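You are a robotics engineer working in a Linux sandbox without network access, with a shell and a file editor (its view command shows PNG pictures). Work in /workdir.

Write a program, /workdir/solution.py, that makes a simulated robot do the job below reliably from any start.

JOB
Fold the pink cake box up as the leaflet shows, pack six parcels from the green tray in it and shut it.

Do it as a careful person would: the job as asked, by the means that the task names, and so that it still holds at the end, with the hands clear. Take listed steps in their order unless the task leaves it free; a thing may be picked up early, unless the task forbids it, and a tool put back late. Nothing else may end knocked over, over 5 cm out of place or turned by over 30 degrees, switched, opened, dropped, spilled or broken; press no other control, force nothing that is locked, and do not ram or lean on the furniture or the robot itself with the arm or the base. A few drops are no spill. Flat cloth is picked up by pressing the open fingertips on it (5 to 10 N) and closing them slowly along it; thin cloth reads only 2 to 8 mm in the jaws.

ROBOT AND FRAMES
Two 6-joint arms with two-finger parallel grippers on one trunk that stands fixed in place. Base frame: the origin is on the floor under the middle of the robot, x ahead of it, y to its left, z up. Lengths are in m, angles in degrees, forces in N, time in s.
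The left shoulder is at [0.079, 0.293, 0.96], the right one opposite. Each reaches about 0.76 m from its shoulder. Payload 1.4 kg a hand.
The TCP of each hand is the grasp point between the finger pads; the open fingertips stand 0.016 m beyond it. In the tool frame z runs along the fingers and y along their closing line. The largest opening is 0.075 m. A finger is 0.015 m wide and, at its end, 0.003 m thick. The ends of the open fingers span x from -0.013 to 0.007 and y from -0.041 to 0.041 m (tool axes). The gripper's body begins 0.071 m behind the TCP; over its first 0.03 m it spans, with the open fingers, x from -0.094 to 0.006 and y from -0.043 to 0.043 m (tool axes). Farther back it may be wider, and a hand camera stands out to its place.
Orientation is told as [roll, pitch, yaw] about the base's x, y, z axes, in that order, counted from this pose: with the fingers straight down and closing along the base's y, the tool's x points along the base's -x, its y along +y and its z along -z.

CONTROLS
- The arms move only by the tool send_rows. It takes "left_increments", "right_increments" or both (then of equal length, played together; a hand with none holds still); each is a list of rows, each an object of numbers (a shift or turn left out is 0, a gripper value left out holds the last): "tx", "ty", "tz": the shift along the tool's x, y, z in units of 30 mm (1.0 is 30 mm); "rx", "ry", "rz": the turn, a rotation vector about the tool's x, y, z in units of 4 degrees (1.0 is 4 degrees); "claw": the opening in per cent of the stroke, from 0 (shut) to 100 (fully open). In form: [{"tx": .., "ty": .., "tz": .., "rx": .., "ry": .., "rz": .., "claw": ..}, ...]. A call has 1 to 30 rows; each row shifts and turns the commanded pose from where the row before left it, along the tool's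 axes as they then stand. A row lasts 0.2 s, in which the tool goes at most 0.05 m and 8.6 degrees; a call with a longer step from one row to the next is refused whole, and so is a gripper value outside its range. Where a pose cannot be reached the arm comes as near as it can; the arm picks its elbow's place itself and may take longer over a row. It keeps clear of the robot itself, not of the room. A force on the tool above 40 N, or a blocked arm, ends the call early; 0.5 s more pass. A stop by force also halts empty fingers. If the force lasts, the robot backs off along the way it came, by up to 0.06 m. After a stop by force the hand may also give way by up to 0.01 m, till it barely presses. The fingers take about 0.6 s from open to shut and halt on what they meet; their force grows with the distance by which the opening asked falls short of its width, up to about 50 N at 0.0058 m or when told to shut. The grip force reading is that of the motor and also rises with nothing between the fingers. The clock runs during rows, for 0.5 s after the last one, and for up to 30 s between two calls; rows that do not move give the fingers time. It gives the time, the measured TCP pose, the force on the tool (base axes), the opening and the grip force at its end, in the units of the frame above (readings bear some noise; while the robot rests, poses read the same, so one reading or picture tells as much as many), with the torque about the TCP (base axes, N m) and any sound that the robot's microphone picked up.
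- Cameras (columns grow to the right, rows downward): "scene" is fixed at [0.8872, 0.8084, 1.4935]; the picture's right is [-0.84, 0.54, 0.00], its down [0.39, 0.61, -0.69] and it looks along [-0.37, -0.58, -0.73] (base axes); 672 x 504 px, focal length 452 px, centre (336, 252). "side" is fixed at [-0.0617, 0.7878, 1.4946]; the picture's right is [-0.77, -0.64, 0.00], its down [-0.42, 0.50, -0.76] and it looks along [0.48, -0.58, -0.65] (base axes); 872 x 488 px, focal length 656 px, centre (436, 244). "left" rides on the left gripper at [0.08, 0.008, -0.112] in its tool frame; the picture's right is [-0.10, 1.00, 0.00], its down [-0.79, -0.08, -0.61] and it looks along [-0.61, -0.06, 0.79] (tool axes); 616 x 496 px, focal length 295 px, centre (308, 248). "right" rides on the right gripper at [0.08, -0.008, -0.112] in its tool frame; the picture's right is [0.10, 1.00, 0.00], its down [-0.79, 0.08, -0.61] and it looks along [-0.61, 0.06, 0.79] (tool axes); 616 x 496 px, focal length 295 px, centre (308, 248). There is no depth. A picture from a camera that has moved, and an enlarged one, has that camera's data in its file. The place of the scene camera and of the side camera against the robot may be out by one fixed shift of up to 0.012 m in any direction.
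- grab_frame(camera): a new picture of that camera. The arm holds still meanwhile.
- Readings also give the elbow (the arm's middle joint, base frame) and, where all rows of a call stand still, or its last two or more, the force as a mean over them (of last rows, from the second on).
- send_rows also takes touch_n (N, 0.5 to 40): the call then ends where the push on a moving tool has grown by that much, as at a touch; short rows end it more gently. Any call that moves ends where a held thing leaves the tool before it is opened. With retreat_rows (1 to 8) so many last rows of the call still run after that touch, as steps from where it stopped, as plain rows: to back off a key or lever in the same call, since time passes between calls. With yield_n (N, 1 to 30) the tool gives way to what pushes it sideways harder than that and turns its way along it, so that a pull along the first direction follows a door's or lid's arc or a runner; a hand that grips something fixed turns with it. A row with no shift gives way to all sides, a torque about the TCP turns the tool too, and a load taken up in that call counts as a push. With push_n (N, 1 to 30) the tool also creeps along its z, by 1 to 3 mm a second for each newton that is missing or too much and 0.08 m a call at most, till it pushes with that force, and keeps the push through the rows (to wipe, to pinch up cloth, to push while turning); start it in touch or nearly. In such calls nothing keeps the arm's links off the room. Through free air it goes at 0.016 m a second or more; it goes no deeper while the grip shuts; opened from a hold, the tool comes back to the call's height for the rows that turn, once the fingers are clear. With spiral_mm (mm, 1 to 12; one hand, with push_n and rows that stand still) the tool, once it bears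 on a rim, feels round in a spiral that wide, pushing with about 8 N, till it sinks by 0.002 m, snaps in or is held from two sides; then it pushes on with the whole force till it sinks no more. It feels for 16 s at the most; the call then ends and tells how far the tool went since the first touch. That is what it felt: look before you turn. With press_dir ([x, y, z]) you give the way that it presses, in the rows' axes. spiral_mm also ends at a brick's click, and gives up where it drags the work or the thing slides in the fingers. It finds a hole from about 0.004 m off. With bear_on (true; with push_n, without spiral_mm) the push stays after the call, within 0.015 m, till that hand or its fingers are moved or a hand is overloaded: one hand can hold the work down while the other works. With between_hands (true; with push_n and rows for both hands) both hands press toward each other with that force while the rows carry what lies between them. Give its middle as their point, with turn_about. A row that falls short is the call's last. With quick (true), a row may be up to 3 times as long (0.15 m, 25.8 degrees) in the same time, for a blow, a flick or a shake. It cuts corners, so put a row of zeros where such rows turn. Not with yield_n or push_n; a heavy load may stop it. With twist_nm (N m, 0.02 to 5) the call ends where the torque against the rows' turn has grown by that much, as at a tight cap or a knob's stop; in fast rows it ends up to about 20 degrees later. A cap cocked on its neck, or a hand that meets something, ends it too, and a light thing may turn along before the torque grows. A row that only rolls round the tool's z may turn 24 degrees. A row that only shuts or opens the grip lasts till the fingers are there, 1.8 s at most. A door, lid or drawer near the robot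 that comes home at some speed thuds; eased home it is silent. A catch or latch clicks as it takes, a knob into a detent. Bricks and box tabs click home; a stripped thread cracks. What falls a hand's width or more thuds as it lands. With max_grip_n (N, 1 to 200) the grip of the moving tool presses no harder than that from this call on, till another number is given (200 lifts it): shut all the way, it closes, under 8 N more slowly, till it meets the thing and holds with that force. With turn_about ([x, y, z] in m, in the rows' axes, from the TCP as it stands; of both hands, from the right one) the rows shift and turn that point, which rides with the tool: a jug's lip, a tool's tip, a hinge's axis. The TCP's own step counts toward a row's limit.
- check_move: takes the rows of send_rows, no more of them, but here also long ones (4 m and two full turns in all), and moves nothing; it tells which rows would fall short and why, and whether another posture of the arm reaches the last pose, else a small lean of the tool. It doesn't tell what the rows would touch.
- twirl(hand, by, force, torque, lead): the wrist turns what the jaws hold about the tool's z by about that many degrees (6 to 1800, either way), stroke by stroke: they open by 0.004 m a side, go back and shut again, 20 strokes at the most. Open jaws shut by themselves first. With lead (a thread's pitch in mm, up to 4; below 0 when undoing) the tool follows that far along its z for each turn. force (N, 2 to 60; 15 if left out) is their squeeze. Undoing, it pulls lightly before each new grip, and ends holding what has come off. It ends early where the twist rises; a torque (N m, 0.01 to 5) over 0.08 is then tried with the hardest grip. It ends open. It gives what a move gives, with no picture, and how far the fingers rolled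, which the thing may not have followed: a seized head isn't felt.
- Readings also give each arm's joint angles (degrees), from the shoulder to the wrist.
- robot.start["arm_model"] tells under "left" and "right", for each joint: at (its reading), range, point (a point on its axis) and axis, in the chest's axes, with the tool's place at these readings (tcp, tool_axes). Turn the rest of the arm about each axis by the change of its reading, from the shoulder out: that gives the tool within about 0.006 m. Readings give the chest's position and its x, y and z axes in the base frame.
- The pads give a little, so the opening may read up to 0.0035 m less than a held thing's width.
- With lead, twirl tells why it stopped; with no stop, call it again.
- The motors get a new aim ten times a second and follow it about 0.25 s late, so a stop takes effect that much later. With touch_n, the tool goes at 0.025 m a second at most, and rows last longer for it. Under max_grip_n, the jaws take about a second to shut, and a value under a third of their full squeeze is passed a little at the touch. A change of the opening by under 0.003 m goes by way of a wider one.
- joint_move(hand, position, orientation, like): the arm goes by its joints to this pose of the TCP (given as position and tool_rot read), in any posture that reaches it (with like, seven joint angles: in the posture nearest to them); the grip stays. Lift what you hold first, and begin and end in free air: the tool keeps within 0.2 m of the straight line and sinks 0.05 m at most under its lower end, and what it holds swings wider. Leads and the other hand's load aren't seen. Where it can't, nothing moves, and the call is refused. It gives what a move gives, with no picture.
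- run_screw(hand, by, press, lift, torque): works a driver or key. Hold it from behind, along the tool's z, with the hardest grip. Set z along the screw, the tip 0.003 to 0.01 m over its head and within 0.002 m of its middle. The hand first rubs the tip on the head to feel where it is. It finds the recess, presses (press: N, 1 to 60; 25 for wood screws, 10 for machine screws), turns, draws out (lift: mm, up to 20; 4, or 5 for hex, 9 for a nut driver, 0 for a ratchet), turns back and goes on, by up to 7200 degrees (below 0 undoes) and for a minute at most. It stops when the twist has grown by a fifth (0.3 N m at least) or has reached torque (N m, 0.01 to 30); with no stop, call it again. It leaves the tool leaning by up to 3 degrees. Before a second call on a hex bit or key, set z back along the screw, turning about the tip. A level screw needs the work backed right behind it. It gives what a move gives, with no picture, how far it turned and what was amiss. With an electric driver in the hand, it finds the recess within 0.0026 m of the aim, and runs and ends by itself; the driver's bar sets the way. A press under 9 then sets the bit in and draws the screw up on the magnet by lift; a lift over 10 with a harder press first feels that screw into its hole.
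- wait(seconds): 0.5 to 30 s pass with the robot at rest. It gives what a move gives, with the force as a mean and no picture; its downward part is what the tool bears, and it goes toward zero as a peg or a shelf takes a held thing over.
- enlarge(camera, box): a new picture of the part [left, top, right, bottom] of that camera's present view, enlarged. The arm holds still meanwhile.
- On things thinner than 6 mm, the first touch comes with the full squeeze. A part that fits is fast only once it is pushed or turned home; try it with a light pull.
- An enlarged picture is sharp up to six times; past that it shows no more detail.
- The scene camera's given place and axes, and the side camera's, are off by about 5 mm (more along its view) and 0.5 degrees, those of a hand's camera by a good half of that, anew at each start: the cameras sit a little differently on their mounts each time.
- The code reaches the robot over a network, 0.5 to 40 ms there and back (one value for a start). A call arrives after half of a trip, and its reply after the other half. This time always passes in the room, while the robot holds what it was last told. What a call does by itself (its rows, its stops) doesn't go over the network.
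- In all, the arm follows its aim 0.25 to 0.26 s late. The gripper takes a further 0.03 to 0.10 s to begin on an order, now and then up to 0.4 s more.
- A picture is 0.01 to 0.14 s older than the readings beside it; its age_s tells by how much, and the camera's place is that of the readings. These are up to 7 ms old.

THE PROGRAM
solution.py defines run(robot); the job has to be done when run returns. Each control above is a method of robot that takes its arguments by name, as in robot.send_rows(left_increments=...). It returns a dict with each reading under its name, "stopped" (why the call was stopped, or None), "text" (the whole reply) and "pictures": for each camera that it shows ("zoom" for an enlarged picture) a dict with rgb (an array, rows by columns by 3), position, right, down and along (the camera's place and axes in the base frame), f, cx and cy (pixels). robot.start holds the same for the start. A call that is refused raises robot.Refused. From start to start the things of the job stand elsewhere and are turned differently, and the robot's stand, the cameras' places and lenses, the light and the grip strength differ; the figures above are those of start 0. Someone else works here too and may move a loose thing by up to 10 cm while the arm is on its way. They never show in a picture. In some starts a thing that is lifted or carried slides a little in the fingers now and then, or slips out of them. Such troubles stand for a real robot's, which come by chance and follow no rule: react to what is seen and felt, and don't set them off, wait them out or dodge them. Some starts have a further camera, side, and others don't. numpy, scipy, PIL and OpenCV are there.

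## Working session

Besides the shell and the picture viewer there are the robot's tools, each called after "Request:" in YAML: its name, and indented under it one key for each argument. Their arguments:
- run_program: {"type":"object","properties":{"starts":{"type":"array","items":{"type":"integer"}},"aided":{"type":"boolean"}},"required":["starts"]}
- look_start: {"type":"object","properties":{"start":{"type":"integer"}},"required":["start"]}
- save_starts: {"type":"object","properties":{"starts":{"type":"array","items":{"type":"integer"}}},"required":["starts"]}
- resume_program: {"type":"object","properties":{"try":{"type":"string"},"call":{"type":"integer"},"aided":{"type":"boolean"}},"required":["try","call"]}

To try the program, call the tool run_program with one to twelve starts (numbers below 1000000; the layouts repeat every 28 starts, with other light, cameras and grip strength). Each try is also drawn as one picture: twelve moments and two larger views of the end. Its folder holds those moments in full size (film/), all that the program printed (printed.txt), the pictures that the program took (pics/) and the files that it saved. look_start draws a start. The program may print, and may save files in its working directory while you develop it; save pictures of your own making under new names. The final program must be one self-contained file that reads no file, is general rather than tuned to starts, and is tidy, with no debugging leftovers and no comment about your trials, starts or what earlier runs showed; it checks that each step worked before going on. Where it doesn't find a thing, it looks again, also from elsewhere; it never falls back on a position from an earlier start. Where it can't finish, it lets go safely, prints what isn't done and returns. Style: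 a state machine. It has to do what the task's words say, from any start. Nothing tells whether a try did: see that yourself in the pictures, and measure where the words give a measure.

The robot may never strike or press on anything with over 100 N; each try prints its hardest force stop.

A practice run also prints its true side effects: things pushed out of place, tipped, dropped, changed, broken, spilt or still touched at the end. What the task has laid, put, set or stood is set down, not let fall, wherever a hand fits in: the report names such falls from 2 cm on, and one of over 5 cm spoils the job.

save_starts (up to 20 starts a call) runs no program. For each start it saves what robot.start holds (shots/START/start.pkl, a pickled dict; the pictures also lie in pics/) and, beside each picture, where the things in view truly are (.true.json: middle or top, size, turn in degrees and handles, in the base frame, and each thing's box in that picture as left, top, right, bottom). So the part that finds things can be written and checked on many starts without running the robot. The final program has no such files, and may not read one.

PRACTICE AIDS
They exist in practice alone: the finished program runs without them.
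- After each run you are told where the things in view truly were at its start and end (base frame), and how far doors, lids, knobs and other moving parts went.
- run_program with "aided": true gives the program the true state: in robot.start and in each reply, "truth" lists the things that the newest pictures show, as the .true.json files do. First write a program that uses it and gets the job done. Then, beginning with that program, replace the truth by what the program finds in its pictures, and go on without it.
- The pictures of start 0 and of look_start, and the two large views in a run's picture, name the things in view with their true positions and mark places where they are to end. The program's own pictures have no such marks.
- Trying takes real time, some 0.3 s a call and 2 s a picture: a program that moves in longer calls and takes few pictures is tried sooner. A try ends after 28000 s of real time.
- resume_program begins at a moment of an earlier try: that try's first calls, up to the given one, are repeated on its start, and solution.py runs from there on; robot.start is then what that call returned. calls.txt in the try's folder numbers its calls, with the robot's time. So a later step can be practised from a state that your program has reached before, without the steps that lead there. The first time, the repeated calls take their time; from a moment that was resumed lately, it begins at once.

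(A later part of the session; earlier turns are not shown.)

```bash
cd /workdir && cat src/7_folds.py src/8_lid.py
```

```text
# ---------------------------------------------------------------- folding a flap with one hand
WIDE = 0.074
PIN = 23
# For each flap that lies flat at first: its length, and the stretch of its hinge that has a straight edge.
FLAPS = {'near': (0.04905, -0.068, 0.068), 'far': (0.04905, -0.068, 0.068),
         'near wing': (0.041, 0.199, 0.263), 'far wing': (0.041, -0.263, -0.199),
         'tuck': (0.04, -0.06, 0.06), 'inner': (0.0457, -0.024, 0.024)}


def fold_for(rest):
    """How far a crease must be folded, and held, to spring back to this angle."""
    return (rest + 6.2) / 0.648


class Section:
    """The plane across a crease, in which a hand with its jaws across that crease works.

    Points are (outward, up) from the hinge; with a tilt above 0 the fingers point outward. The hand may also be
    pitched along the hinge, and flipped. Its inner finger is the one on the parent panel's side.
    """

    def __init__(self, world, hinge, hand, offset, pitch, flip):
        parent, point, out, _ = PANELS[hinge]
        fold, shift = world.frames()[parent]
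        self.hinge, self.hand, self.offset, self.pitch, self.flip = hinge, hand, offset, pitch, flip
        self.out = unit((fold @ out) * [1, 1, 0])
        self.along = cross(self.out, UP)
        self.origin = fold @ point + shift + offset * self.along
        self.origin[2] = TABLE + CARD / 2
        self.upright = about(self.out, pitch) @ np.column_stack([-flip * self.along, flip * self.out, -UP])
        self.corner = 0. if pitch == 0 else 0.005 if self.upright[2, 0] < 0 else -0.006

    def inner_tip(self, opening):
        return np.array([self.corner, -self.flip * opening / 2, FINGERTIP])

    def pose(self, point, tilt, opening):
        """The pose that puts the inner fingertip at this point."""
        tool = about(self.along, tilt) @ self.upright
        return self.origin + point[0] * self.out + point[1] * UP - tool @ self.inner_tip(opening), tool

    def press(self, force, opening, outer_share=0., inward=0.1):
        return -force * (UP + inward * self.out), self.inner_tip((opening + CARD) * (1 - 2 * outer_share))


def foothold(inset, tilt):
    """Where the inner fingertip stands on the parent panel."""
    return np.array([-inset, CARD / 2 + 0.003 * max(0, ray(tilt)[1])])


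def nip_span(length, angle, tilt, inset):
    """The opening at which the outer finger bears on the flap, and how far up that finger the flap's edge lies."""
    foot, outside = foothold(inset, tilt), ray(angle - 90)
    edge = length * ray(angle) + CARD / 2 * outside - foot
    opening = edge @ ray(tilt) if angle < 90 + tilt else (CARD / 2 - foot @ outside) / (ray(tilt) @ outside)
    return opening, edge @ ray(tilt + 90)


def plan_nip(world, hinge, inset, wanted):
    """The handiest section across the crease, and how far the hand can tilt in it."""
    _, first, last = FLAPS[hinge]
    tilts, options = np.linspace(-4, wanted, 12), []
    for offset, pitch, flip in product(np.linspace(first, last, 5), (0, 12, -12, 24, -24), (1, -1)):
        section = Section(world, hinge, 'left', offset, pitch, flip)
        tcps, tools = map(np.array, zip(*(section.pose(foothold(inset, t), t, 0.065) for t in tilts)))
        joints, slack = world.arms['left'].reach(tcps, tools)
        free = (slack > 5) & (np.abs(joints - joints[0]).max(1) < 2.5)
        if free[tilts < 25].all():
            free[1:] &= world.room_for('left', tcps[1:], tools[1:], 0.065, carried_by([hinge])) > 0
            count = int(np.cumprod(free).sum())
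            if count and tilts[count - 1] > 22:
                worth = (tilts[count - 1] - 0.3 * abs(pitch) + 0.4 * min(slack[:count].min(), 20)
                         - 80 * abs(offset - (first + last) / 2))
                options.append((worth, section, tilts[count - 1]))
    if not options:
        raise Trouble(f'the {hinge} flap is out of reach')
    return max(options, key=lambda option: option[0])[1:]


def nip(mover, hinge, goal):
    """Pin the parent panel with one fingertip, and fold the flap farther with the other.

    The edge of a low flap cannot slide on the finger, so the hand tilts about the pinning fingertip and carries it
    up; a flap that stands at 40 degrees or more is folded on by the jaws. From flat, it takes three nips or so.
    """
    length, start = FLAPS[hinge][0], max(mover.world.angles[hinge], 0)
    flat, steep = start < 8, start > 36
    inset = min(0.9 * length, WIDE - 0.005 - length * ray(start)[0])
    section, most = plan_nip(mover.world, hinge, inset, 36 if flat else 40 if steep else 52)
    hand, arm = section.hand, mover.arms[section.hand]
    span, depth = nip_span(length, start, 0, inset)
    lean, share = (-2.8, 0.2) if flat else (0., 0.)
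    print('nip',hinge,'s %.0f p %d f %d inset %.0f t %.0f'%(section.offset*1e3,section.pitch,section.flip,inset*1e3,most))

    def carried(tilt):
        """The opening with the edge still as far up the finger as at first."""
        return inset * ray(tilt)[0] + np.sqrt(max(length ** 2 - (max(depth, 0) + inset * ray(tilt)[1]) ** 2, 0))

    def over(height, opening=WIDE):
        return section.pose(foothold(inset, 0) + [0, height], lean, opening)

    edge = length * ray(start)[1]
    mover.travel(hand, over(edge + 0.012), WIDE)
    mover.settle(hand, over(edge + 0.008), 0.0012, 2)
    descent = [over(height) for height in np.linspace(edge + 0.008, 0.003, int(edge / 0.012) + 2)[1:]]
    mover.follow(hand, descent + [over(0)] * 3, None,
                 [section.press(force, WIDE, share, 0) for force in [0] * (len(descent) + 1) + [5, 10]])
    trace(mover, section, 'touch')
    tilts = np.linspace(0, most, int(most / 4.5) + 2)
    if steep:
        upright = nip_span(length, min(goal, 90), 0, inset)[0] - 0.001
        openings = np.linspace(WIDE, upright, 5)[1:]
        mover.follow(hand, [over(0, held(openings, k)) for k in range(5)], openings,
                     [section.press(16, opening) for opening in openings])
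        trace(mover, section, 'shut')
        angles = np.r_[np.linspace(90, 100, len(tilts)), np.linspace(100, goal, 9)[1:]]
        tilts = np.r_[tilts, [most] * 8]
        spans = np.array([nip_span(length, min(angle, goal), tilt, inset)[0] for angle, tilt in zip(angles, tilts)])
        for part in np.array_split(np.arange(len(tilts)), 3):
            mover.follow(hand, [section.pose(foothold(inset, tilts[k]), tilts[k], spans[k]) for k in part], spans[part] - 0.0015,
                         [section.press(PIN, spans[k]) for k in part])
            trace(mover, section, '%.0f/%.0f' % (tilts[part[-1]], spans[part[-1]] * 1e3))
    else:
        mover.follow(hand, [over(0, span - 0.001)] * 5, [span - 0.016],
                     [section.press(force, span, share) for force in (13, 13, 13, 16, 19)], max_grip_n=9)
        trace(mover, section, 'shut')
        spans = np.array([carried(tilt) for tilt in tilts]) + arm.opening - span
        for part in np.array_split(np.arange(len(tilts)), 1 if flat else 2):
            mover.follow(hand, [section.pose(foothold(inset, tilts[k]), tilts[k], spans[k]) for k in part],
                         [spans[part[-1]] - 0.007], [section.press(PIN, spans[k]) for k in part], max_grip_n=13 if flat else 7)
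            trace(mover, section, '%.0f/%.0f' % (tilts[part[-1]], spans[part[-1]] * 1e3))
    if not flat:
        mover.rest(6 if steep else 3)
        trace(mover, section, 'held')
    openings = np.linspace(arm.opening, WIDE, int((WIDE - arm.opening) / 0.016) + 2)[1:]
    tilts = np.linspace(most, 10, int(most / 8) + 2)[1:]
    mover.follow(hand, [section.pose(foothold(inset, most), most, o) for o in openings]
                 + [section.pose(foothold(inset, t) + [0, 0.003 * k], t, WIDE) for k, t in enumerate(tilts)]
                 + [section.pose([-inset, height], 10, WIDE) for height in (0.035, 0.065)],
                 openings, [section.press(PIN * part, o, 0, 0) for part, o in [(0.6, o) for o in openings]
                            + [(0.3, WIDE), (0, WIDE)]], max_grip_n=200)
    return section


# ---------------------------------------------------------------- folding with both hands
def lowest_tip(tool):
    """The corner of the shut fingertips that comes down first."""
    return mm(*(np.clip(-tool[2, :2] * 12, -1, 1) * [5.5, 2.5]), 16)


def plan_pin(world, hand, spots, other):
    """The pose in which the shut fingers best hold the card down at one of these spots of the box."""
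    away = unit(world.box_place - world.arms[hand].points[0])[:2]
    motions = []
    for spot in spots:
        point = np.r_[world.in_room(spot)[:2], TABLE + CARD]
        motions += [(0.3 * cost, [point + 0.004 * UP - tool @ lowest_tip(tool)], [tool])
                    for cost, tool in stances(25 * away, (0, 14, 28), range(-180, 180, 20))]
    for berth in (0.03, 0.008):
        if motion := handiest(world, hand, motions, 0, 0.003, other=other, berth=berth):
            return motion[1][0] - 0.004 * UP, motion[2][0]
    return None


def pin(mover, hand, pose, force):
    mover.travel(hand, raised(pose, 0.015), 0.)
    mover.follow(hand, [raised(pose, 0.007), raised(pose, 0.002)] + [pose] * 3, None,
                 [(-part * force * UP, lowest_tip(pose[1])) for part in (0, 0, 0.2, 0.6, 1)])


def unpin(mover, hand, pose, force):
    mover.follow(hand, [pose] * 2 + [raised(pose, height) for height in (0.005, 0.02, 0.04)], None,
                 [(-part * force * UP, lowest_tip(pose[1])) for part in (0.5, 0)])


def ear_grip(world, ear, angle, flip, pitch, lead=0):
    """The pose in which the jaws hold the upper edge of an ear of an upright wall, or stand askew by a lead."""
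    wall, hinge, out, outline = PANELS[ear]
    fold, shift = world.frames({wall: 91, ear: angle})[ear]
    along = unit((world.frames({wall: 91, ear: angle + lead})[ear][0] @ out) * [1, 1, 0])
    tool = about(cross(along, UP), pitch) @ np.column_stack([flip * along, flip * cross(along, UP), -UP])
    return fold @ (hinge + 0.045 * out + [0.127 * np.sign(outline[0, 0]), 0, 0]) + shift - tool @ TIP, tool


def ear_limit(flip, pitch):
    """The angle of an ear at which the finger that holds it meets the wall."""
    reach = 0.038 - 0.017 * np.tan(np.radians(pitch + (41 if flip > 0 else 0)))
    return 175 - np.degrees(np.arctan2(0.0075, reach))


def plan_ear(world, ear, start, goal):
    """The grip that turns an ear the farthest: its flip, pitch and lead, and the angle that it gets to."""
    for most in np.arange(goal, start + 60, -12):
        motions = []
        for flip, pitch, lead in product((1, -1), (0, 10, -10, 20, -20), (0, 12, 24)):
            end = min(most, ear_limit(flip, pitch))
            poses = [ear_grip(world, ear, angle, flip, pitch) for angle in np.linspace(start + lead, end, 6)]
            tcps, tools = map(np.array, zip(ear_grip(world, ear, start, flip, pitch, lead), *poses))
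            motions.append((0.3 * abs(pitch) + 0.5 * lead + most - end, tcps, tools, flip, pitch, lead, end))
        motion = handiest(world, 'left', motions, 0.004, 0, ignore=[ear, PANELS[ear][0]], other=[])
        if motion:
            return motion[3:]
    return None


def turn_ear(mover, ear):
    """Pinch an ear and turn it about its crease, past the right angle and back; the other hand holds the box."""
    world, arm, start = mover.world, mover.arms['left'], mover.world.angles[ear]
    plan = plan_ear(world, ear, start, 157)
    if plan is None:
        raise Trouble(f'the {ear} is out of reach')
    flip, pitch, lead, end = plan
    rest = min(89, 0.565 * (end - 13.5) + 10)
    out, back = ([ear_grip(world, ear, angle, flip, pitch) for angle in np.linspace(a, b, int(abs(b - a) / 8) + 2)]
                 for a, b in ((start + lead, end), (end, rest)))
    first = ear_grip(world, ear, start, flip, pitch, lead)
    swept = [block for pose in out[::3] + out[-1:] for block in arm.blocks(arm.reach(*pose)[0], 0.03)]
    anchor = plan_pin(world, 'right', [mm(x, -165, 0) for x in (-62, 0, 62)], swept)
    if anchor is None:
        raise Trouble('the right hand cannot hold the box down')
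    print(ear, plan, world.in_box(anchor[0]).round(3), anchor[1][:, 2].round(2))
    mover.travel('left', raised(first, 0.04), 0.032 + lead / 2000)
    pin(mover, 'right', anchor, 14)
    mover.settle('left', raised(first, 0.035), 0.002, 2)
    mover.follow('left', [raised(first, height) for height in (0.022, 0.01, 0, 0)])
    mover.follow('left', [between(first, out[0], share) for share in (0.3, 0.6, 1, 1)], 0.)

    mover.follow('left', out + out[-1:] * 18 + back + back[-1:])

    mover.follow('left', back[-1:] * 3 + [raised(back[-1], height) for height in (0.01, 0.03, 0.05)], 0.024)
    unpin(mover, 'right', anchor, 14)
    world.expect(ear, rest - 2, 4)


# ---------------------------------------------------------------- the front wall
CREASE_MOMENT = 0.19


def lifting_steps():
    """The outer finger goes under the raised edge of the inner wall and carries the whole front up.

    Each step is the inner fingertip's place, the tilt, the opening, the force, and the share of the outer finger.
    """
    def step(tip, force=(0, 0)):
        return tip - 0.045 * ray(-28), -28, 0.045, np.array(force, float), 1.

    steps = [step(mm(*tip)) for tip in ((116, 28), (110, 14), (107, 6), (106, 2.5), (106, 2))]
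    steps += [step(mm(out, 2), (-push, 0)) for out, push in ((100, 1), (95, 2), (93, 3), (93, 3))]
    for angle in np.r_[3, 6, 10:95:6]:
        force = 2 * ray(angle + 90) - np.interp(angle, [30, 70], [3, 0]) * ray(angle)
        steps.append(step(np.interp(angle, [40, 90], [0.093, 0.084]) * ray(angle), force))
    return steps + steps[-1:] * 8 + [step(mm(*tip)) for tip in ((20, 86), (45, 80), (70, 75), (88, 82), (95, 100))]


def rolling_steps(tilt):
    """The inner finger pushes the front up and rolls the inner wall over, while the outer one backs the wall.

    It bears close to the rim, so that the rim folds ahead of the inner crease.
    """
    top, radius = np.array([0, 0.0491]), 0.027
    steps = [(np.array([out, up]), tilt, 0., np.zeros(2), 0.) for out, up in ((0.1, 0.085), (0.1, 0.055))]
    for angle in range(36, 90, 9):
        steps.append(((top[1] + radius) * ray(angle) + 0.0045 * ray(angle - 90), tilt, 0., 2.5 * ray(angle + 90), 0.))
    for angle in np.r_[90:187:8, 186, 186]:
        tip = top + radius * ray(angle) + np.interp(angle, [90, 180], [0.0045, CARD / 2]) * ray(angle - 90)
        backing = np.interp(angle, [90, 114, 162, 186], [0.006, 0.02, 0.02, 0.008])
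        force = np.array([np.interp(angle, [130, 186], [-4, -2]), 7 * ray(angle)[0]])
        steps.append((tip, tilt, (backing - tip[0]) / ray(tilt)[0], force, 0.))
    return steps


def combing_steps(tilt):
    """Astride the front wall, the inner finger takes the inner wall down and the jaws shut it against the wall."""
    steps = [(mm(-35, up), tilt, 0.056, np.array([-press / 4, -press]), 0.) for up, press in ((75, 0), (58, 0), (47, 0), (40, 2), (35, 4), (35, 4))]
    steps += [(mm(-35, 34), part * tilt, 0.054, np.array([-1, -4]), 0.) for part in (0.7, 0.35, 0)]
    return steps + [(mm(out, up), 0, (backing - out) / 1000, np.array([0, -press]), 0.) for out, up, backing, press in (
        (-35, 31, 12, 4), (-35, 29, 6, 4), (-35, 27, 2, 4), (-34, 23, 2, 4), (-31, 18, 2, 3), (-27, 14, 2, 3),
        (-23, 12, 2, 2), (-19, 10, 2, 2), (-15, 9, 2, 2), (-11, 8, 2, 2), (-8, 8, 2, 2))]


def section_way(section, steps):
    """The poses, openings and pushes of these steps."""
    return ([section.pose(tip, tilt, opening) for tip, tilt, opening, _, _ in steps], [step[2] for step in steps],
            [(force[0] * section.out + force[1] * UP, section.inner_tip(opening * (1 - 2 * share)))
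             for _, _, opening, force, share in steps])


class Stroke:
    """A hand's steps in a section across the front wall, and how well they suit the arm."""

    def __init__(self, world, hand, steps, offset, pitch, flip):
        self.world, self.hand, self.steps = world, hand, steps
        self.section = Section(world, 'front', hand, offset, pitch, flip)
        self.poses, self.openings, self.pushes = section_way(self.section, steps)
        self.tcps, self.tools = map(np.array, zip(*self.poses))
        self.joints, slack = world.arms[hand].reach(self.tcps, self.tools)
        self.slack = slack.min() if np.ptp(self.joints, axis=0).max() < 2.5 else -1
        self.worth = min(self.slack, 20) - 0.3 * abs(pitch)

    def room(self, part=slice(None), other=()):
        ignore = carried_by(['front']) | {'near front ear', 'far front ear'}
        return self.world.room_for(self.hand, self.tcps[part] + 0.004 * UP, self.tools[part], self.openings[part][-1],
                                   ignore, other=other).min()

    def swept(self, part=slice(None, None, 3)):
        arm = self.world.arms[self.hand]
        return [block for joints, opening in zip(self.joints[part], self.openings[part]) for block in arm.blocks(joints, opening)]

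    def run(self, mover, part):
        stopped = mover.follow(self.hand, self.poses[part], self.openings[part], self.pushes[part])
        trace(mover, self.section)
        return stopped

    def begin(self, mover):
        mover.travel(self.hand, self.poses[0], self.openings[0])
        mover.settle(self.hand, self.poses[0], 0.0012, 2)


def strokes(world, hand, ways, offsets, pitches):
    """The strokes that a hand can make, the handiest first."""
    found = [Stroke(world, hand, *choice) for choice in product(ways, offsets, pitches, (-1, 1))]
    return sorted((stroke for stroke in found if stroke.slack > 4 and stroke.room() > 0), key=lambda stroke: -stroke.worth)


def floor_pin(world, stroke):
    return plan_pin(world, 'left', [mm(x, 30, 0) for x in (0, -30, 30)], stroke.swept() + stroke.swept(slice(-1, None)))


def plan_lift(world):
    for lift in strokes(world, 'right', [lifting_steps()], (0, -0.02, 0.02), range(-40, 41, 8))[:4]:
        if anchor := floor_pin(world, lift):
            return lift, anchor
    return None


def plan_roll(world):
    """How the right hand rolls the front over, how the left one takes over from it, and where it first pins the floor."""
    rolls = strokes(world, 'right', [rolling_steps(tilt) for tilt in (-32, -42)], (0.068, -0.068), range(-24, 37, 12))
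    combs = strokes(world, 'left', [combing_steps(tilt) for tilt in (14, 26)], (-0.06, -0.04, 0.04, 0.06), range(-24, 37, 12))
    pairs = [(roll.worth + comb.worth - 1000 * max(0.02 - room, 0), roll, comb)
             for roll in rolls for holding in [roll.swept(slice(-1, None))] for comb in combs
             if roll.section.offset * comb.section.offset < 0 and (room := comb.room(slice(0, 6, 2), holding)) > 0]
    for _, roll, comb in sorted(pairs, key=lambda pair: -pair[0])[:4]:
        if anchor := floor_pin(world, roll):
            return roll, comb, anchor
    return None


def lift_front(mover):
    lift, anchor = plan_lift(mover.world)
    pin(mover, 'left', anchor, 20)
    lift.begin(mover)
    for part in (slice(0, 5), slice(5, 9), slice(9, 14), slice(14, 20), slice(20, 34), slice(34, None)):
        lift.run(mover, part)
    unpin(mover, 'left', anchor, 20)
    mover.world.expect('front', 50, 6)


def roll_front(mover):
    world = mover.world
    roll, comb, anchor = plan_roll(world)
    print(*[(c.section.offset, c.section.pitch, c.section.flip, c.steps[0][1]) for c in (roll, comb)], world.in_box(anchor[0]).round(3), anchor[1][:, 2].round(2))
    pin(mover, 'left', anchor, 22)
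    roll.begin(mover)
    for part in (slice(1, 12), slice(12, 16), slice(16, 19), slice(19, None)):
        roll.run(mover, part)
    for hinge, angle in (('front', 90), ('rim', 90), ('inner', 15)):
        world.expect(hinge, angle, 5)
    unpin(mover, 'left', anchor, 22); trace(mover, roll.section, 'unpinned')
    comb.begin(mover)
    comb.run(mover, slice(1, 6))
    tip, tilt, opening = roll.steps[-1][:3]
    mover.follow('right', [roll.section.pose(tip + mm(*shift), tilt, opening) for shift in ((2, 8), (10, 25), (30, 45), (60, 65), (95, 80))])
    trace(mover, comb.section, 'away')
    checkpoint(mover, 'mid', (comb.section.offset, comb.section.pitch, comb.section.flip))
    for part in (slice(6, 9), slice(9, 12), slice(12, 15), slice(15, 17), slice(17, None)):
        comb.run(mover, part)
    return comb.section


# ---------------------------------------------------------------- the lid
def tuck_grip(world, angle, offset, pitch, flip):
    """The pose in which the jaws hold the edge of the tuck while the back wall stands at this angle."""
    fold, shift = world.frames({**world.angles, 'back': angle, 'lid': 0})['tuck']
    across, outward, face = fold.T
    tool = about(face, pitch) @ np.column_stack([-flip * across, -flip * face, -outward])
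    return fold @ mm(offset, 320, 0) + shift - tool @ TIP, tool


def plan_back(world):
    """The grip on the tuck that raises the back wall the farthest, and where the right hand pins the floor."""
    start, arm = world.angles['back'], world.arms['left']
    for end in range(90, 40, -8):
        motions = []
        for grip in product((-45, 0), range(-10, 51, 10), (1, -1)):
            poses = [tuck_grip(world, angle, *grip) for angle in np.linspace(start, end, 6)]
            if world.room_for('left', poses[0][0][None], poses[0][1][None], 0.02, ['tuck'], other=[]) > 0:
                motions.append((0.2 * abs(grip[1]), *map(np.array, zip(*poses)), grip))
        if motion := handiest(world, 'left', motions, 0.004, 0, ignore=carried_by(['back']), other=[]):
            swept = [block for joints in arm.reach(*motion[1:3])[0] for block in arm.blocks(joints, 0.03)]
            if anchor := plan_pin(world, 'right', [mm(x, y, 0) for y in (0, -25) for x in (0, -40, 40)], swept):
                return motion[3], end, anchor
    return None


def raise_back(mover):
    world = mover.world
    grip, end, anchor = plan_back(world)
    print(grip, end, world.in_box(anchor[0]).round(3), anchor[1][:, 2].round(2))
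    start = world.angles['back']
    way = [tuck_grip(world, angle, *grip) for angle in np.linspace(start, end, int((end - start) / 4) + 2)]

    def backed(pose, distance):
        return pose[0] - distance * pose[1][:, 2], pose[1]

    pin(mover, 'right', anchor, 14)
    mover.travel('left', backed(way[0], 0.04), 0.026)
    mover.settle('left', backed(way[0], 0.035), 0.0015, 2)
    mover.follow('left', [backed(way[0], distance) for distance in (0.022, 0.01, 0, 0)])
    mover.follow('left', way[:1] * 3, 0.)
    for part in np.array_split(np.arange(len(way)), 3):
        mover.follow('left', [way[k] for k in part]); print(tang(mover.robot))
    mover.rest(8)
    rest = 0.648 * end - 8
    back = [tuck_grip(world, angle, *grip) for angle in np.linspace(end, rest, 9)]
    mover.follow('left', back + back[-1:]); print(tang(mover.robot))
    mover.follow('left', back[-1:] * 3 + [backed(back[-1], distance) for distance in (0.01, 0.03, 0.05)], 0.024)
    world.expect('back', rest, 4)
    unpin(mover, 'right', anchor, 14); print(tang(mover.robot))
```

```bash
cd /workdir && cat dev/common.py dev/dev.py dev/e18.py dev/e19.py dev/e17.py dev/lib.py b p build.py; grep -n "def calibrate" -A45 runs/027_start18/solution.py
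```

```text
import time

SHORT={'near':'left side','far':'right side','near wing':'left lid wing','far wing':'right lid wing','rim':'wall top','inner':'inner wall','front':'front wall','back':'back wall','near front ear':'left front ear','far front ear':'right front ear','near back ear':'left back ear','far back ear':'right back ear','lid':'box lid','tuck':'tuck'}
def now(m,part):
    r=[t['now'] for t in m.robot.truth or [] if t['name'].endswith(SHORT.get(part,part))]
    return r[0] if r else None
def boxtruth(m): return [(t['centre'][:2],t['yaw']) for t in m.robot.truth or [] if t['name']=='pink cake box']
def trace(m,c,tag=''):
    h=c.hand; a=m.arms[h]; p,R=a.pose
    T=[(p+R@c.inner_tip(k*a.opening)-c.origin)*1e3 for k in(1,-1)]
    print('  ',m.robot.n,h[0],tag,'A',*[np.array([t@c.out,t[2]]).round(1) for t in T],'t %.0f'%np.degrees(np.arctan2(R[:,2]@c.out,-R[2,2])),'F',np.array([a.force@c.out,a.force[2]]).round(),'w',a.opening,m.reply[h+'_finger_force'],'=',now(m,c.hinge),*([now(m,k) for k in ('inner','front','rim')] if c.hinge in('rim','front','inner') else []))
def hp(w,tip,heading,lean=(0,0),at=(0,0)):
    """tip: mm box frame (z over table); lean: fingers point toward +x,+y by degrees; at: tool x,y of ref point (mm)"""
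    R=about(UP,np.degrees(w.state[BOX][2]))@turn(np.radians([lean[1],-lean[0],0]))@about(UP,heading)@FINGERS_DOWN
    p=w.in_room(mm(tip[0],tip[1],0)); p[2]=TABLE+tip[2]/1000
    return p-R@mm(at[0],at[1],16),R
def park(m,h):
    s=1 if h=='left' else -1
    m.travel(h,(np.array([0.28,s*0.42,0.93]),about(UP,s*25)@FINGERS_DOWN))
LOOKS=[]
def keep(m,h,pic,**k):
    w=m.world; LOOKS.append(dict(n=m.robot.n,cam=h,pic=pic,state=w.state.copy(),cover=w.cover.astype('f4'),reply={k:v for k,v in m.reply.items() if k not in('pictures','truth')},truth=m.robot.truth,**k))
    pickle.dump(({k:v for k,v in START[0].items() if k not in('pictures','truth')},LOOKS),open('looks.pkl','wb'))
def picture(m,h,**k):
    pic=m.call('grab_frame',camera=h)['pictures'][h]; keep(m,h,pic,**k); return View(m.world,h,pic)
def look(m,h,loose={},d=0.02):
    w=m.world; v=picture(m,h,loose=loose,d=d); w.search_box(v,d,4,loose); f=w.fit_box(v,(8,5,5,3,3,3))
    print(m.robot.n,'fit %.2f %d'%f,(w.box_place[:2]*1e3).round(1),'%.1f'%np.degrees(w.state[BOX][2]),boxtruth(m),{k:(round(float(w.angles[k]),1),now(m,k)) for k in loose})
    return f
def drag(m,h,dx,dy,at=(0,0)):
    w=m.world; p=hp(w,(*at,3),0,(0,0)); m.travel(h,raised(p,.01),0.); push=[(-UP*6,mm(0,0,16))]
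    m.follow(h,[p]*3,None,push); d=np.array([dx,dy,0]); n=int(np.linalg.norm(d)/.008)+1
    m.follow(h,[(p[0]+d*k/n,p[1]) for k in range(1,n+1)],None,[(-UP*6+3*unit(d),mm(0,0,16))]); got=m.arms[h].pose[0]-p[0]
    m.follow(h,[m.arms[h].pose]*2+[raised(m.arms[h].pose,z) for z in(.01,.04,.08,.1,.1,.1)]); w.state[BOX][3:5]+=got[:2]; print('dragged',got*1e3); look(m,h,d=.03)
def look_at(m,c,a):
    for u in ((-.14,-.12,-.1,-.08) if a<8 else (-.01,0.01,-.03) if a<36 else (-.07,-.05,-.09)):
        p=c.pose([u,.085],10,0)
        if m.arms['left'].reach(*p)[1]>3: m.travel('left',p,0.); break
    m.rest()
def fold(m,hinge,rest,tries=6):
    w=m.world; goal=fold_for(rest)
    for k in range(tries):
        a=w.angles[hinge]
        if a>rest-4: return True
        c=nip(m,hinge,goal)
        look_at(m,c,a)
        for e in carried_by([hinge])-{hinge}: w.expect(e,w.angles[e],4)
        look(m,'left',{hinge:(max(a-6,0),30 if a<8 else 65 if a<36 else 110)}); SHOTS.append(LOOKS[-1]['pic']['rgb'])
        if a>36 and w.angles[hinge]>72: goal+=0.8*(rest-w.angles[hinge])/.648

# ======== dev only
import pickle, base64, zlib
np.set_printoptions(suppress=True,linewidth=200,precision=2)
LOG=[]
def print(*a): LOG.append(' '.join(map(str,a)))
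def save(n,im): cv2.imwrite(n,im[...,::-1])
class Spy:
    def __init__(s,robot,n=0): s._r=robot; s.n=n; s.start=robot.start; s.Refused=robot.Refused; s.log=[]; s.truth=None
    def __getattr__(s,k):
        f=getattr(s._r,k)
        def g(**a):
            r=f(**a); s.n+=1
            s.log.append((s.n,k,{x:y for x,y in a.items()},{x:y for x,y in r.items() if x not in('pictures',)}))
            if r.get('truth'): s.truth=r['truth']
            if r.get('stopped'): print('  STOP',s.n,r['stopped'][:90])
            for l in r['text'].split('\n'):
                if not l.startswith(('stop','left_','right_','chest','time','taken','stops')) and 'joints allow' not in l and 'times; it' not in l: print('  >',s.n,l[:200])
            return r
        return g
def tang(spy):
    return ' '.join('%s=%.1f'%(''.join(w[0] for w in t['name'].split()[3:]),t['now']) for t in spy.truth or [] if 'now' in t and abs(t['now'])>0.5)+' | '+str([(t['centre'],t['yaw'],t['tilt']) for t in spy.truth or [] if t['name']=='pink cake box'])
SHOTS=[]
def snap(m,tag,at=(0,0,0.03),half=0.2,hand=None):
    w=m.world; c=SCENECAM[0]; d=w.in_room(at)-c['position']; z=d@c['along']
    u,v=c['cx']+c['f']*(d@c['right'])/z,c['cy']+c['f']*(d@c['down'])/z; r=c['f']*half/z
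    im=m.robot.enlarge(camera='scene',box=[float(x) for x in(u-r,v-.75*r,u+r,v+.75*r)])['pictures']['zoom']['rgb'].copy()
    cv2.putText(im,f'{m.robot.n} {tag}',(5,25),0,0.8,(255,255,0),2); SHOTS.append(im)
    print(m.robot.n,tag,tang(m.robot))
    if hand: SHOTS.append(m.robot.grab_frame(camera=hand)['pictures'][hand]['rgb'])
def show(m,h,tag=''):
    w=m.world; a=w.arms[h]; p,R=a.pose; c,C=m.aim(h)
    print('  ',m.robot.n,h[0],tag,'tip',(w.in_box(p+R@[0,0,.016])*1e3+[0,0,1.5]).round(1),'err',((p-c)@w.box_axes*1e3).round(1),np.degrees(turn_vector(R@C.T)@w.box_axes).round(1),'F',(a.force@w.box_axes).round(1),'w',a.opening,m.reply[h+'_finger_force'])
def tips(m,h,tag=''):
    w=m.world; a=w.arms[h]; p,R=a.pose
    print('  ',m.robot.n,h[0],tag,*[(w.in_box(p+R@[0,s*a.opening/2,.016])*1e3+[0,0,1.5]).round(1) for s in(1,-1)],'F',(a.force@w.box_axes).round(1),'w',a.opening,m.reply[h+'_finger_force'])
def grid(ims,n=3,size=(480,360)):
    ims=[cv2.resize(i,size,interpolation=cv2.INTER_AREA) for i in ims]; ims+= [ims[0]*0]*(-len(ims)%n)
    return np.vstack([np.hstack(ims[i:i+n]) for i in range(0,len(ims),n)])
SCENECAM=[]; CHECKS={}
def checkpoint(m,tag,extra=None):
    w=m.world
    CHECKS[tag]=pickle.dumps(dict(n=m.robot.n,start={k:v for k,v in START[0].items() if k not in('pictures','truth')},cam=SCENECAM[0],state=w.state,cover=w.cover,blocks=w.blocks,aims=m.aims,trims=m.trims,cmd={h:a.command for h,a in w.arms.items()},reply={k:v for k,v in m.reply.items() if k not in('pictures','truth')},extra=extra))
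    print('CHECK',tag,m.robot.n)
START=[]
def begin(robot):
    if RESUME:
        d=pickle.loads(zlib.decompress(base64.b64decode(RESUME))); spy=Spy(robot,d['n']); START.append(d['start']); SCENECAM.append(d['cam'])
        w=World(d['start']); w.state[:]=d['state']; w.cover=d['cover']; w.blocks=d.get('blocks',{}); m=Mover(spy,w); m.aims=d['aims']; m.trims=d['trims']; m.reply=d['reply']
        for h,a in w.arms.items(): a.read(d['reply']); a.command=d['cmd'][h]
        return m,d['extra']
    spy=Spy(robot); START.append(robot.start); SCENECAM.append({k:v for k,v in robot.start['pictures']['scene'].items() if k!='rgb'})
    return Mover(spy,World(robot.start)),None
def finish(m):
    for k in range(0,len(SHOTS),9): save(f'shots{k//9}.png',grid(SHOTS[k:k+9]))
    pickle.dump(CHECKS,open('checks.pkl','wb')); pickle.dump(m.robot.log,open('log.pkl','wb'))
    open('log.txt','w').write('\n'.join(LOG)+'\n')
def run(robot):
    m,extra=begin(robot)
    try: experiment(m,extra)
    except Exception:
        import traceback; print('\n'.join(l[:150] for l in traceback.format_exc().split('\n')[-9:] if '^^' not in l))
    finally: finish(m)
def experiment(m,extra):
    w=m.world; m.realign('right'); print(m.reply['text'][:300])
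    def st(out,up,back,f=(0,0),T=0): return (mm(out,up),T,float(back-out)/1000,np.array(f,float),0.)
    steps=[st(-37,34,25,(0,-4),T) for T in (19,12,6,0)]+[st(-35,31,20,(0,-4)),st(-35,29,10,(0,-4)),st(-34,26,3,(0,-4)),st(-32,22,2,(0,-3)),st(-27,18,2,(0,-2)),st(-22,16,2),st(-17,16,1.5),st(-12,16.5,0.5),st(-8,17,-1),st(-8,17,-3.5),st(-8,17,-3.5)]
    comb=Stroke(w,'left',steps,*extra); c=comb.section
    for part in (slice(0,4),slice(4,7),slice(7,10),slice(10,12),slice(12,None)): comb.run(m,part)
    m.follow('left',[comb.poses[-1]]*3,[.0087]); trace(m,c,'ease')
    checkpoint(m,'squeezed',extra)
    a=w.arms['left']; p,R=a.pose; d=(p+R@mm(0,0,6)-c.origin)@c.out+0.0033
    yaw=np.degrees(angle_about(UP,c.out,c.flip*R[:,1])); print('shift',d*1e3,yaw,boxtruth(m))
    w.state[BOX][3:]=c.origin+d*c.out+about(UP,yaw)@(w.box_place-c.origin); w.state[BOX][2]+=np.radians(yaw); print(w.box_place*1e3,np.degrees(w.state[BOX][2]))
    ps=lambda T:[(mm(-10,up),T,0.,np.array([0,-f],float),0.) for up,f in ((75,0),(66,0),(60,0),(56,0),(53,5),(53,10),(52,15),(52,20),(52,25))]
    press=max(strokes(w,'right',[ps(-45),ps(-55)],(-0.068,-0.05),range(-24,37,12)),key=lambda s:min(s.room(other=a.blocks()),.015)*1000+s.worth)
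    print(press.section.offset,press.section.pitch,press.steps[0][1],press.room(other=a.blocks()))
    press.begin(m)
    press.run(m,slice(1,4))
    for k in range(4,9): press.run(m,slice(k,k+1))
    trace(m,c,'L')
    for g in (.0035,.0092,.005,.0097):
        if now(m,'rim')>80: break
        m.follow('left',[comb.poses[-1]]*5,[g]); trace(m,c,'grip %.4f'%g)
    snap(m,'press',at=(0,-0.08,0.03),half=.12)
    m.follow('right',press.poses[:4][::-1]); trace(m,press.section,'off')
    P=[c.pose(mm(*t),0,o) for t,o in (((-14,20),.034),((-22,22),.05),((-30,24),.066),((-34,26),.074),((-34,26),.074),((-34,45),.074),((-34,65),.074),((-34,90),.074))]
    park(m,'right')
    m.follow('left',P[:5],[.034,.05,.066,.074],max_grip_n=200); trace(m,c,'open')
    m.follow('left',P[5:]); trace(m,c,'up')
    m.travel('left',hp(w,(0,0,90),-90),0.); m.rest(); SHOTS.append(picture(m,'left').rgb); print(tang(m.robot))
    checkpoint(m,'front'); snap(m,'front')
def experiment(m,extra):
    w=m.world
    for h,a in (('front',89.5),('rim',84),('inner',95.5)): w.expect(h,a,1)
    w.box_may_move(.02,3); look(m,'left',d=.03)
    m.travel('left',hp(w,(0,200,90),0),0.); m.rest(); look(m,'left')
    for h,rest in (('near wing',86),('far wing',86),('tuck',95)):
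        fold(m,h,rest,4); checkpoint(m,h)
    snap(m,'wings',at=(0,0.15,0))
def experiment(m,extra):
    w=m.world
    if extra==0:
        w.expect('far front ear',-6,3); park(m,'right')
        turn_ear(m,'far front ear'); print('=>',now(m,'far front ear'),now(m,'far'),boxtruth(m)); park(m,'right')
        m.travel('left',hp(w,(0,-60,100),-90),0.); m.rest(); look(m,'left'); checkpoint(m,'ears',0.5); extra=0.5
    if extra==0.5:
        c=nip(m,'inner',50); w.expect('inner',14,5)
        m.travel('left',hp(w,(0,-60,100),-90),0.); m.rest(); look(m,'left',{'inner':(0,30)})
        lift_front(m); checkpoint(m,'lifted',1); extra=1
    c=roll_front(m)
    def go(tag,steps,claw=None,**o):
        P,O,F=section_way(c,[(np.array(t)/1e3,ti,op/1e3,np.array(f,float),0.5) for t,ti,op,f in steps])
        m.follow('left',P,O if claw is None else claw,F,**o); trace(m,c,tag)
    go('sq',[((-8,8),0,9.6,(0,-2))]*3,[0.006])
    go('ease',[((-8,8),0,9.6,(0,-2))]*3,[0.0105])
    go('down',[((-8,6),0,9.6,(0,-3)),((-8,4),0,9.6,(0,-3))],[0.0105])
    go('sq',[((-8,4),0,9.6,(0,-2))]*3,[0.004])
    go('open',[((-20,10),0,36,(0,0))]*3,max_grip_n=200)
    go('up',[((-20,z),0,36,(0,0)) for z in (25,40,60,80)])
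    park(m,'right'); m.travel('left',hp(w,(0,0,90),-90),0.); m.rest(); SHOTS.append(picture(m,'left').rgb); print(tang(m.robot))
    checkpoint(m,'front'); snap(m,'front')
import glob,pickle,sys,time
for _f in sorted(glob.glob('/workdir/src/*.py')): exec(compile(open(_f).read(),_f,'exec'))
np.set_printoptions(suppress=True,linewidth=200,precision=2)
def save(n,im): cv2.imwrite(n,im[...,::-1])
def overlay(w,v):
    im=v.rgb.copy(); _,px,_,seen=w.edges(v,w.frames())
    for u in px[seen]: cv2.circle(im,(int(u[0]),int(u[1])),1,(0,0,255),-1)
    cs,_=cv2.findContours(v.hidden.astype('u1'),cv2.RETR_LIST,cv2.CHAIN_APPROX_SIMPLE); cv2.drawContours(im,cs,-1,(0,255,0),1)
    return im
def grid(ims,n=3,size=None):
    size=size or ims[0].shape[1::-1]
    ims=[cv2.resize(i,size,interpolation=cv2.INTER_AREA) for i in ims]; ims+= [ims[0]*0]*(-len(ims)%n)
    return np.vstack([np.hstack(ims[i:i+n]) for i in range(0,len(ims),n)])
class Fake:
    def __init__(s,start): s.start=start
def load(run,tag):
    d=pickle.loads(pickle.load(open(glob.glob(f'/workdir/runs/{run}*/checks.pkl')[0],'rb'))[tag])
    w=World(d['start']); w.state[:]=d['state']; w.cover=d['cover']; w.blocks=d.get('blocks',{}); m=Mover(Fake(d['start']),w); m.aims=d['aims']; m.trims=d['trims']; m.reply=d['reply']
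    for h,a in w.arms.items(): a.read(d['reply']); a.command=d['cmd'][h]
    return m,w
def looks(run):
    start,L=pickle.load(open(glob.glob(f'/workdir/runs/{run}*/looks.pkl')[0],'rb'))
    return start,L
def at_look(start,l):
    w=World(start); w.state[:]=l['state']; w.cover=l['cover'].astype('f8')
    for h,a in w.arms.items(): a.read(l['reply'])
    return w,View(w,l['cam'],l['pic'])
SHORT={'near':'left side','far':'right side','near wing':'left lid wing','far wing':'right lid wing','rim':'wall top','inner':'inner wall','front':'front wall','back':'back wall','near front ear':'left front ear','far front ear':'right front ear','near back ear':'left back ear','far back ear':'right back ear','lid':'box lid','tuck':'tuck'}
def tnow(l,part):
    r=[t['now'] for t in l['truth'] or [] if t['name'].endswith(SHORT.get(part,part)) and 'now' in t]
    return r[0] if r else None
#!/bin/bash
cd /workdir; cat dev/common.py dev/$1.py > dev/x.py; ./build.py dev/x.py $2 $3
#!/bin/bash
d=$(ls -d /workdir/runs/* | tail -1); [ -n "$1" ] && d=$(ls -d /workdir/runs/$1* | tail -1); echo $d; cat $d/log.txt | cut -c1-${W:-200}; rm -f /workdir/pics/shots*; cp $d/shots*.png /workdir/pics/ 2>/dev/null
#!/usr/bin/env python3
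"""build.py [experiment.py [run_dir checkpoint]]"""
import sys,glob,pickle,base64,zlib
s=''.join(open(f).read() for f in sorted(glob.glob('/workdir/src/*.py')))
if len(sys.argv)>1:
    res=''
    if len(sys.argv)>2:
        b=pickle.load(open(f'/workdir/runs/{sys.argv[2]}/checks.pkl','rb'))[sys.argv[3]]; res=base64.b64encode(zlib.compress(b)).decode(); print('resume call',pickle.loads(b)['n'])
    s+=open('/workdir/dev/dev.py').read()+open(sys.argv[1]).read()+f'\nRESUME="{res}"\n'
compile(s,'s','exec'); open('/workdir/solution.py','w').write(s)
774:def calibrate(m):
775-    w=m.world; st=m.robot.start
776-    v=View(w,'scene',st['pictures']['scene'])
777-    p,y,s=find_blank([v]+[View(w,h,st['pictures'][h]) for h in('left','right')])
778-    w.state[BOX][2:5]=[np.radians(y),*p[:2]]; w.box_may_move(0.015,4); print(w.fit_box(v))
779-    for h,o,L in (('right','left',[((-40,-110,130),60,(10,15)),((-20,-80,90),100,(20,25)),((-60,-100,70),0,(10,0)),((-20,-40,70),50,(25,25))]),
780-                  ('left','right',[((-40,60,130),-60,(10,0)),((-80,0,80),0,(-10,0)),((-100,20,70),-90,(25,0)),((-20,150,90),50,(0,0)),((-100,20,70),-90,(0,0))])):
781-        park(m,o); n=0
782-        for tip,hd,lean in L:
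783-            try: m.travel({h:hp(w,tip,hd,lean)},{h:STROKE},height=0.08)
784-            except Trouble as e: print(e); continue
785-            m.rest(); v=m.view(h)
786-            if n<2: w.fit_fingertips(v); w.aim_roughly(v,7-4*n)
787-            p0=w.in_box(w.arms[h].pose[0]); f=w.fit_box(v); n+=1
788-            print(h,'%.2f %d'%f,(w.in_box(w.arms[h].pose[0])-p0)*1e3)
789-
790-def now(m,part):
791-    r=[t['now'] for t in m.robot.truth if t['name'].endswith(part)]
792-    return r[0] if r else None
793-class Crease:
794-    """u outward, z over the hinge axis, s along (mm). tilt>0: fingers point outward"""
795-    def __init__(c,w,name,s=0,pitch=0,flip=1):
796-        parent,hinge,out,_=PANELS[name]; fold,shift=w.frames()[parent]
797-        c.w=w; c.out,c.up=fold@out,fold[:,2]; c.along=cross(c.out,c.up); c.o=fold@hinge+shift+c.along*s/1e3; c.flip=flip
798-        y=c.out*flip; z=-c.up
799-        c.R0=about(c.along,0)@about(c.out,pitch)@np.column_stack([cross(y,z),y,z])
800-        c.tipx=0 if abs(pitch)<1 else (5 if c.R0[:,0]@c.up<0 else -6)
801-    def pose(c,u,z,tilt,y=0):
802-        R=about(c.along,tilt)@c.R0
803-        return c.o+(u*c.out+z*c.up)/1e3-R@mm(c.tipx,y*c.flip,16),R
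804-    def tips(c,m,h,tag=''):
805-        a=m.arms[h]; p,R=a.pose
806-        T=[(p+R@[c.tipx/1e3,k*c.flip*a.opening/2,.016]-c.o)*1e3 for k in(-1,1)]
807-        print('  ',m.robot.n,h[0],tag,'A',*[np.array([t@c.out,t@c.up]).round(1) for t in T],'s %.1f'%(T[0]@c.along),'tilt %.1f'%np.degrees(np.arctan2(R[:,2]@c.out,-R[:,2]@c.up)),'F',np.array([a.force@c.out,a.force@c.up]).round(1),'w',a.opening,m.reply[h+'_finger_force'],tang(m.robot).split('|')[0])
808-def rows(m,h,poses,claws=None,push=None,**o):
809-    way=[];j=m.aims[h]
810-    for p in poses:
811-        j=m.arms[h].solve(*p,j)
812-        if j is None: raise Trouble('reach %d/%d'%(len(way),len(poses)))
813-        way.append(j if push is None else m.arms[h].pushing(j,*push[min(len(way),len(push)-1)]))
814-    return m.play({h:way},None if claws is None else {h:np.array(claws)/1e3},**o)
815-def span(c,L,th,uA,press):
816-    t=np.radians(th); B=L*np.array([np.cos(t),np.sin(t)])+0.8*np.array([np.sin(t),-np.cos(t)]); d=B-[uA,1.5]
817-    op=np.hypot(*d); return c.pose(uA,1.5-press,np.degrees(np.arctan2(d[1],d[0])),-op/2),op
818-def pinch(c,th,r,lift=0):
819-    t=np.radians(th); return c.pose(r*np.cos(t),r*np.sin(t)+lift,th-90)
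```

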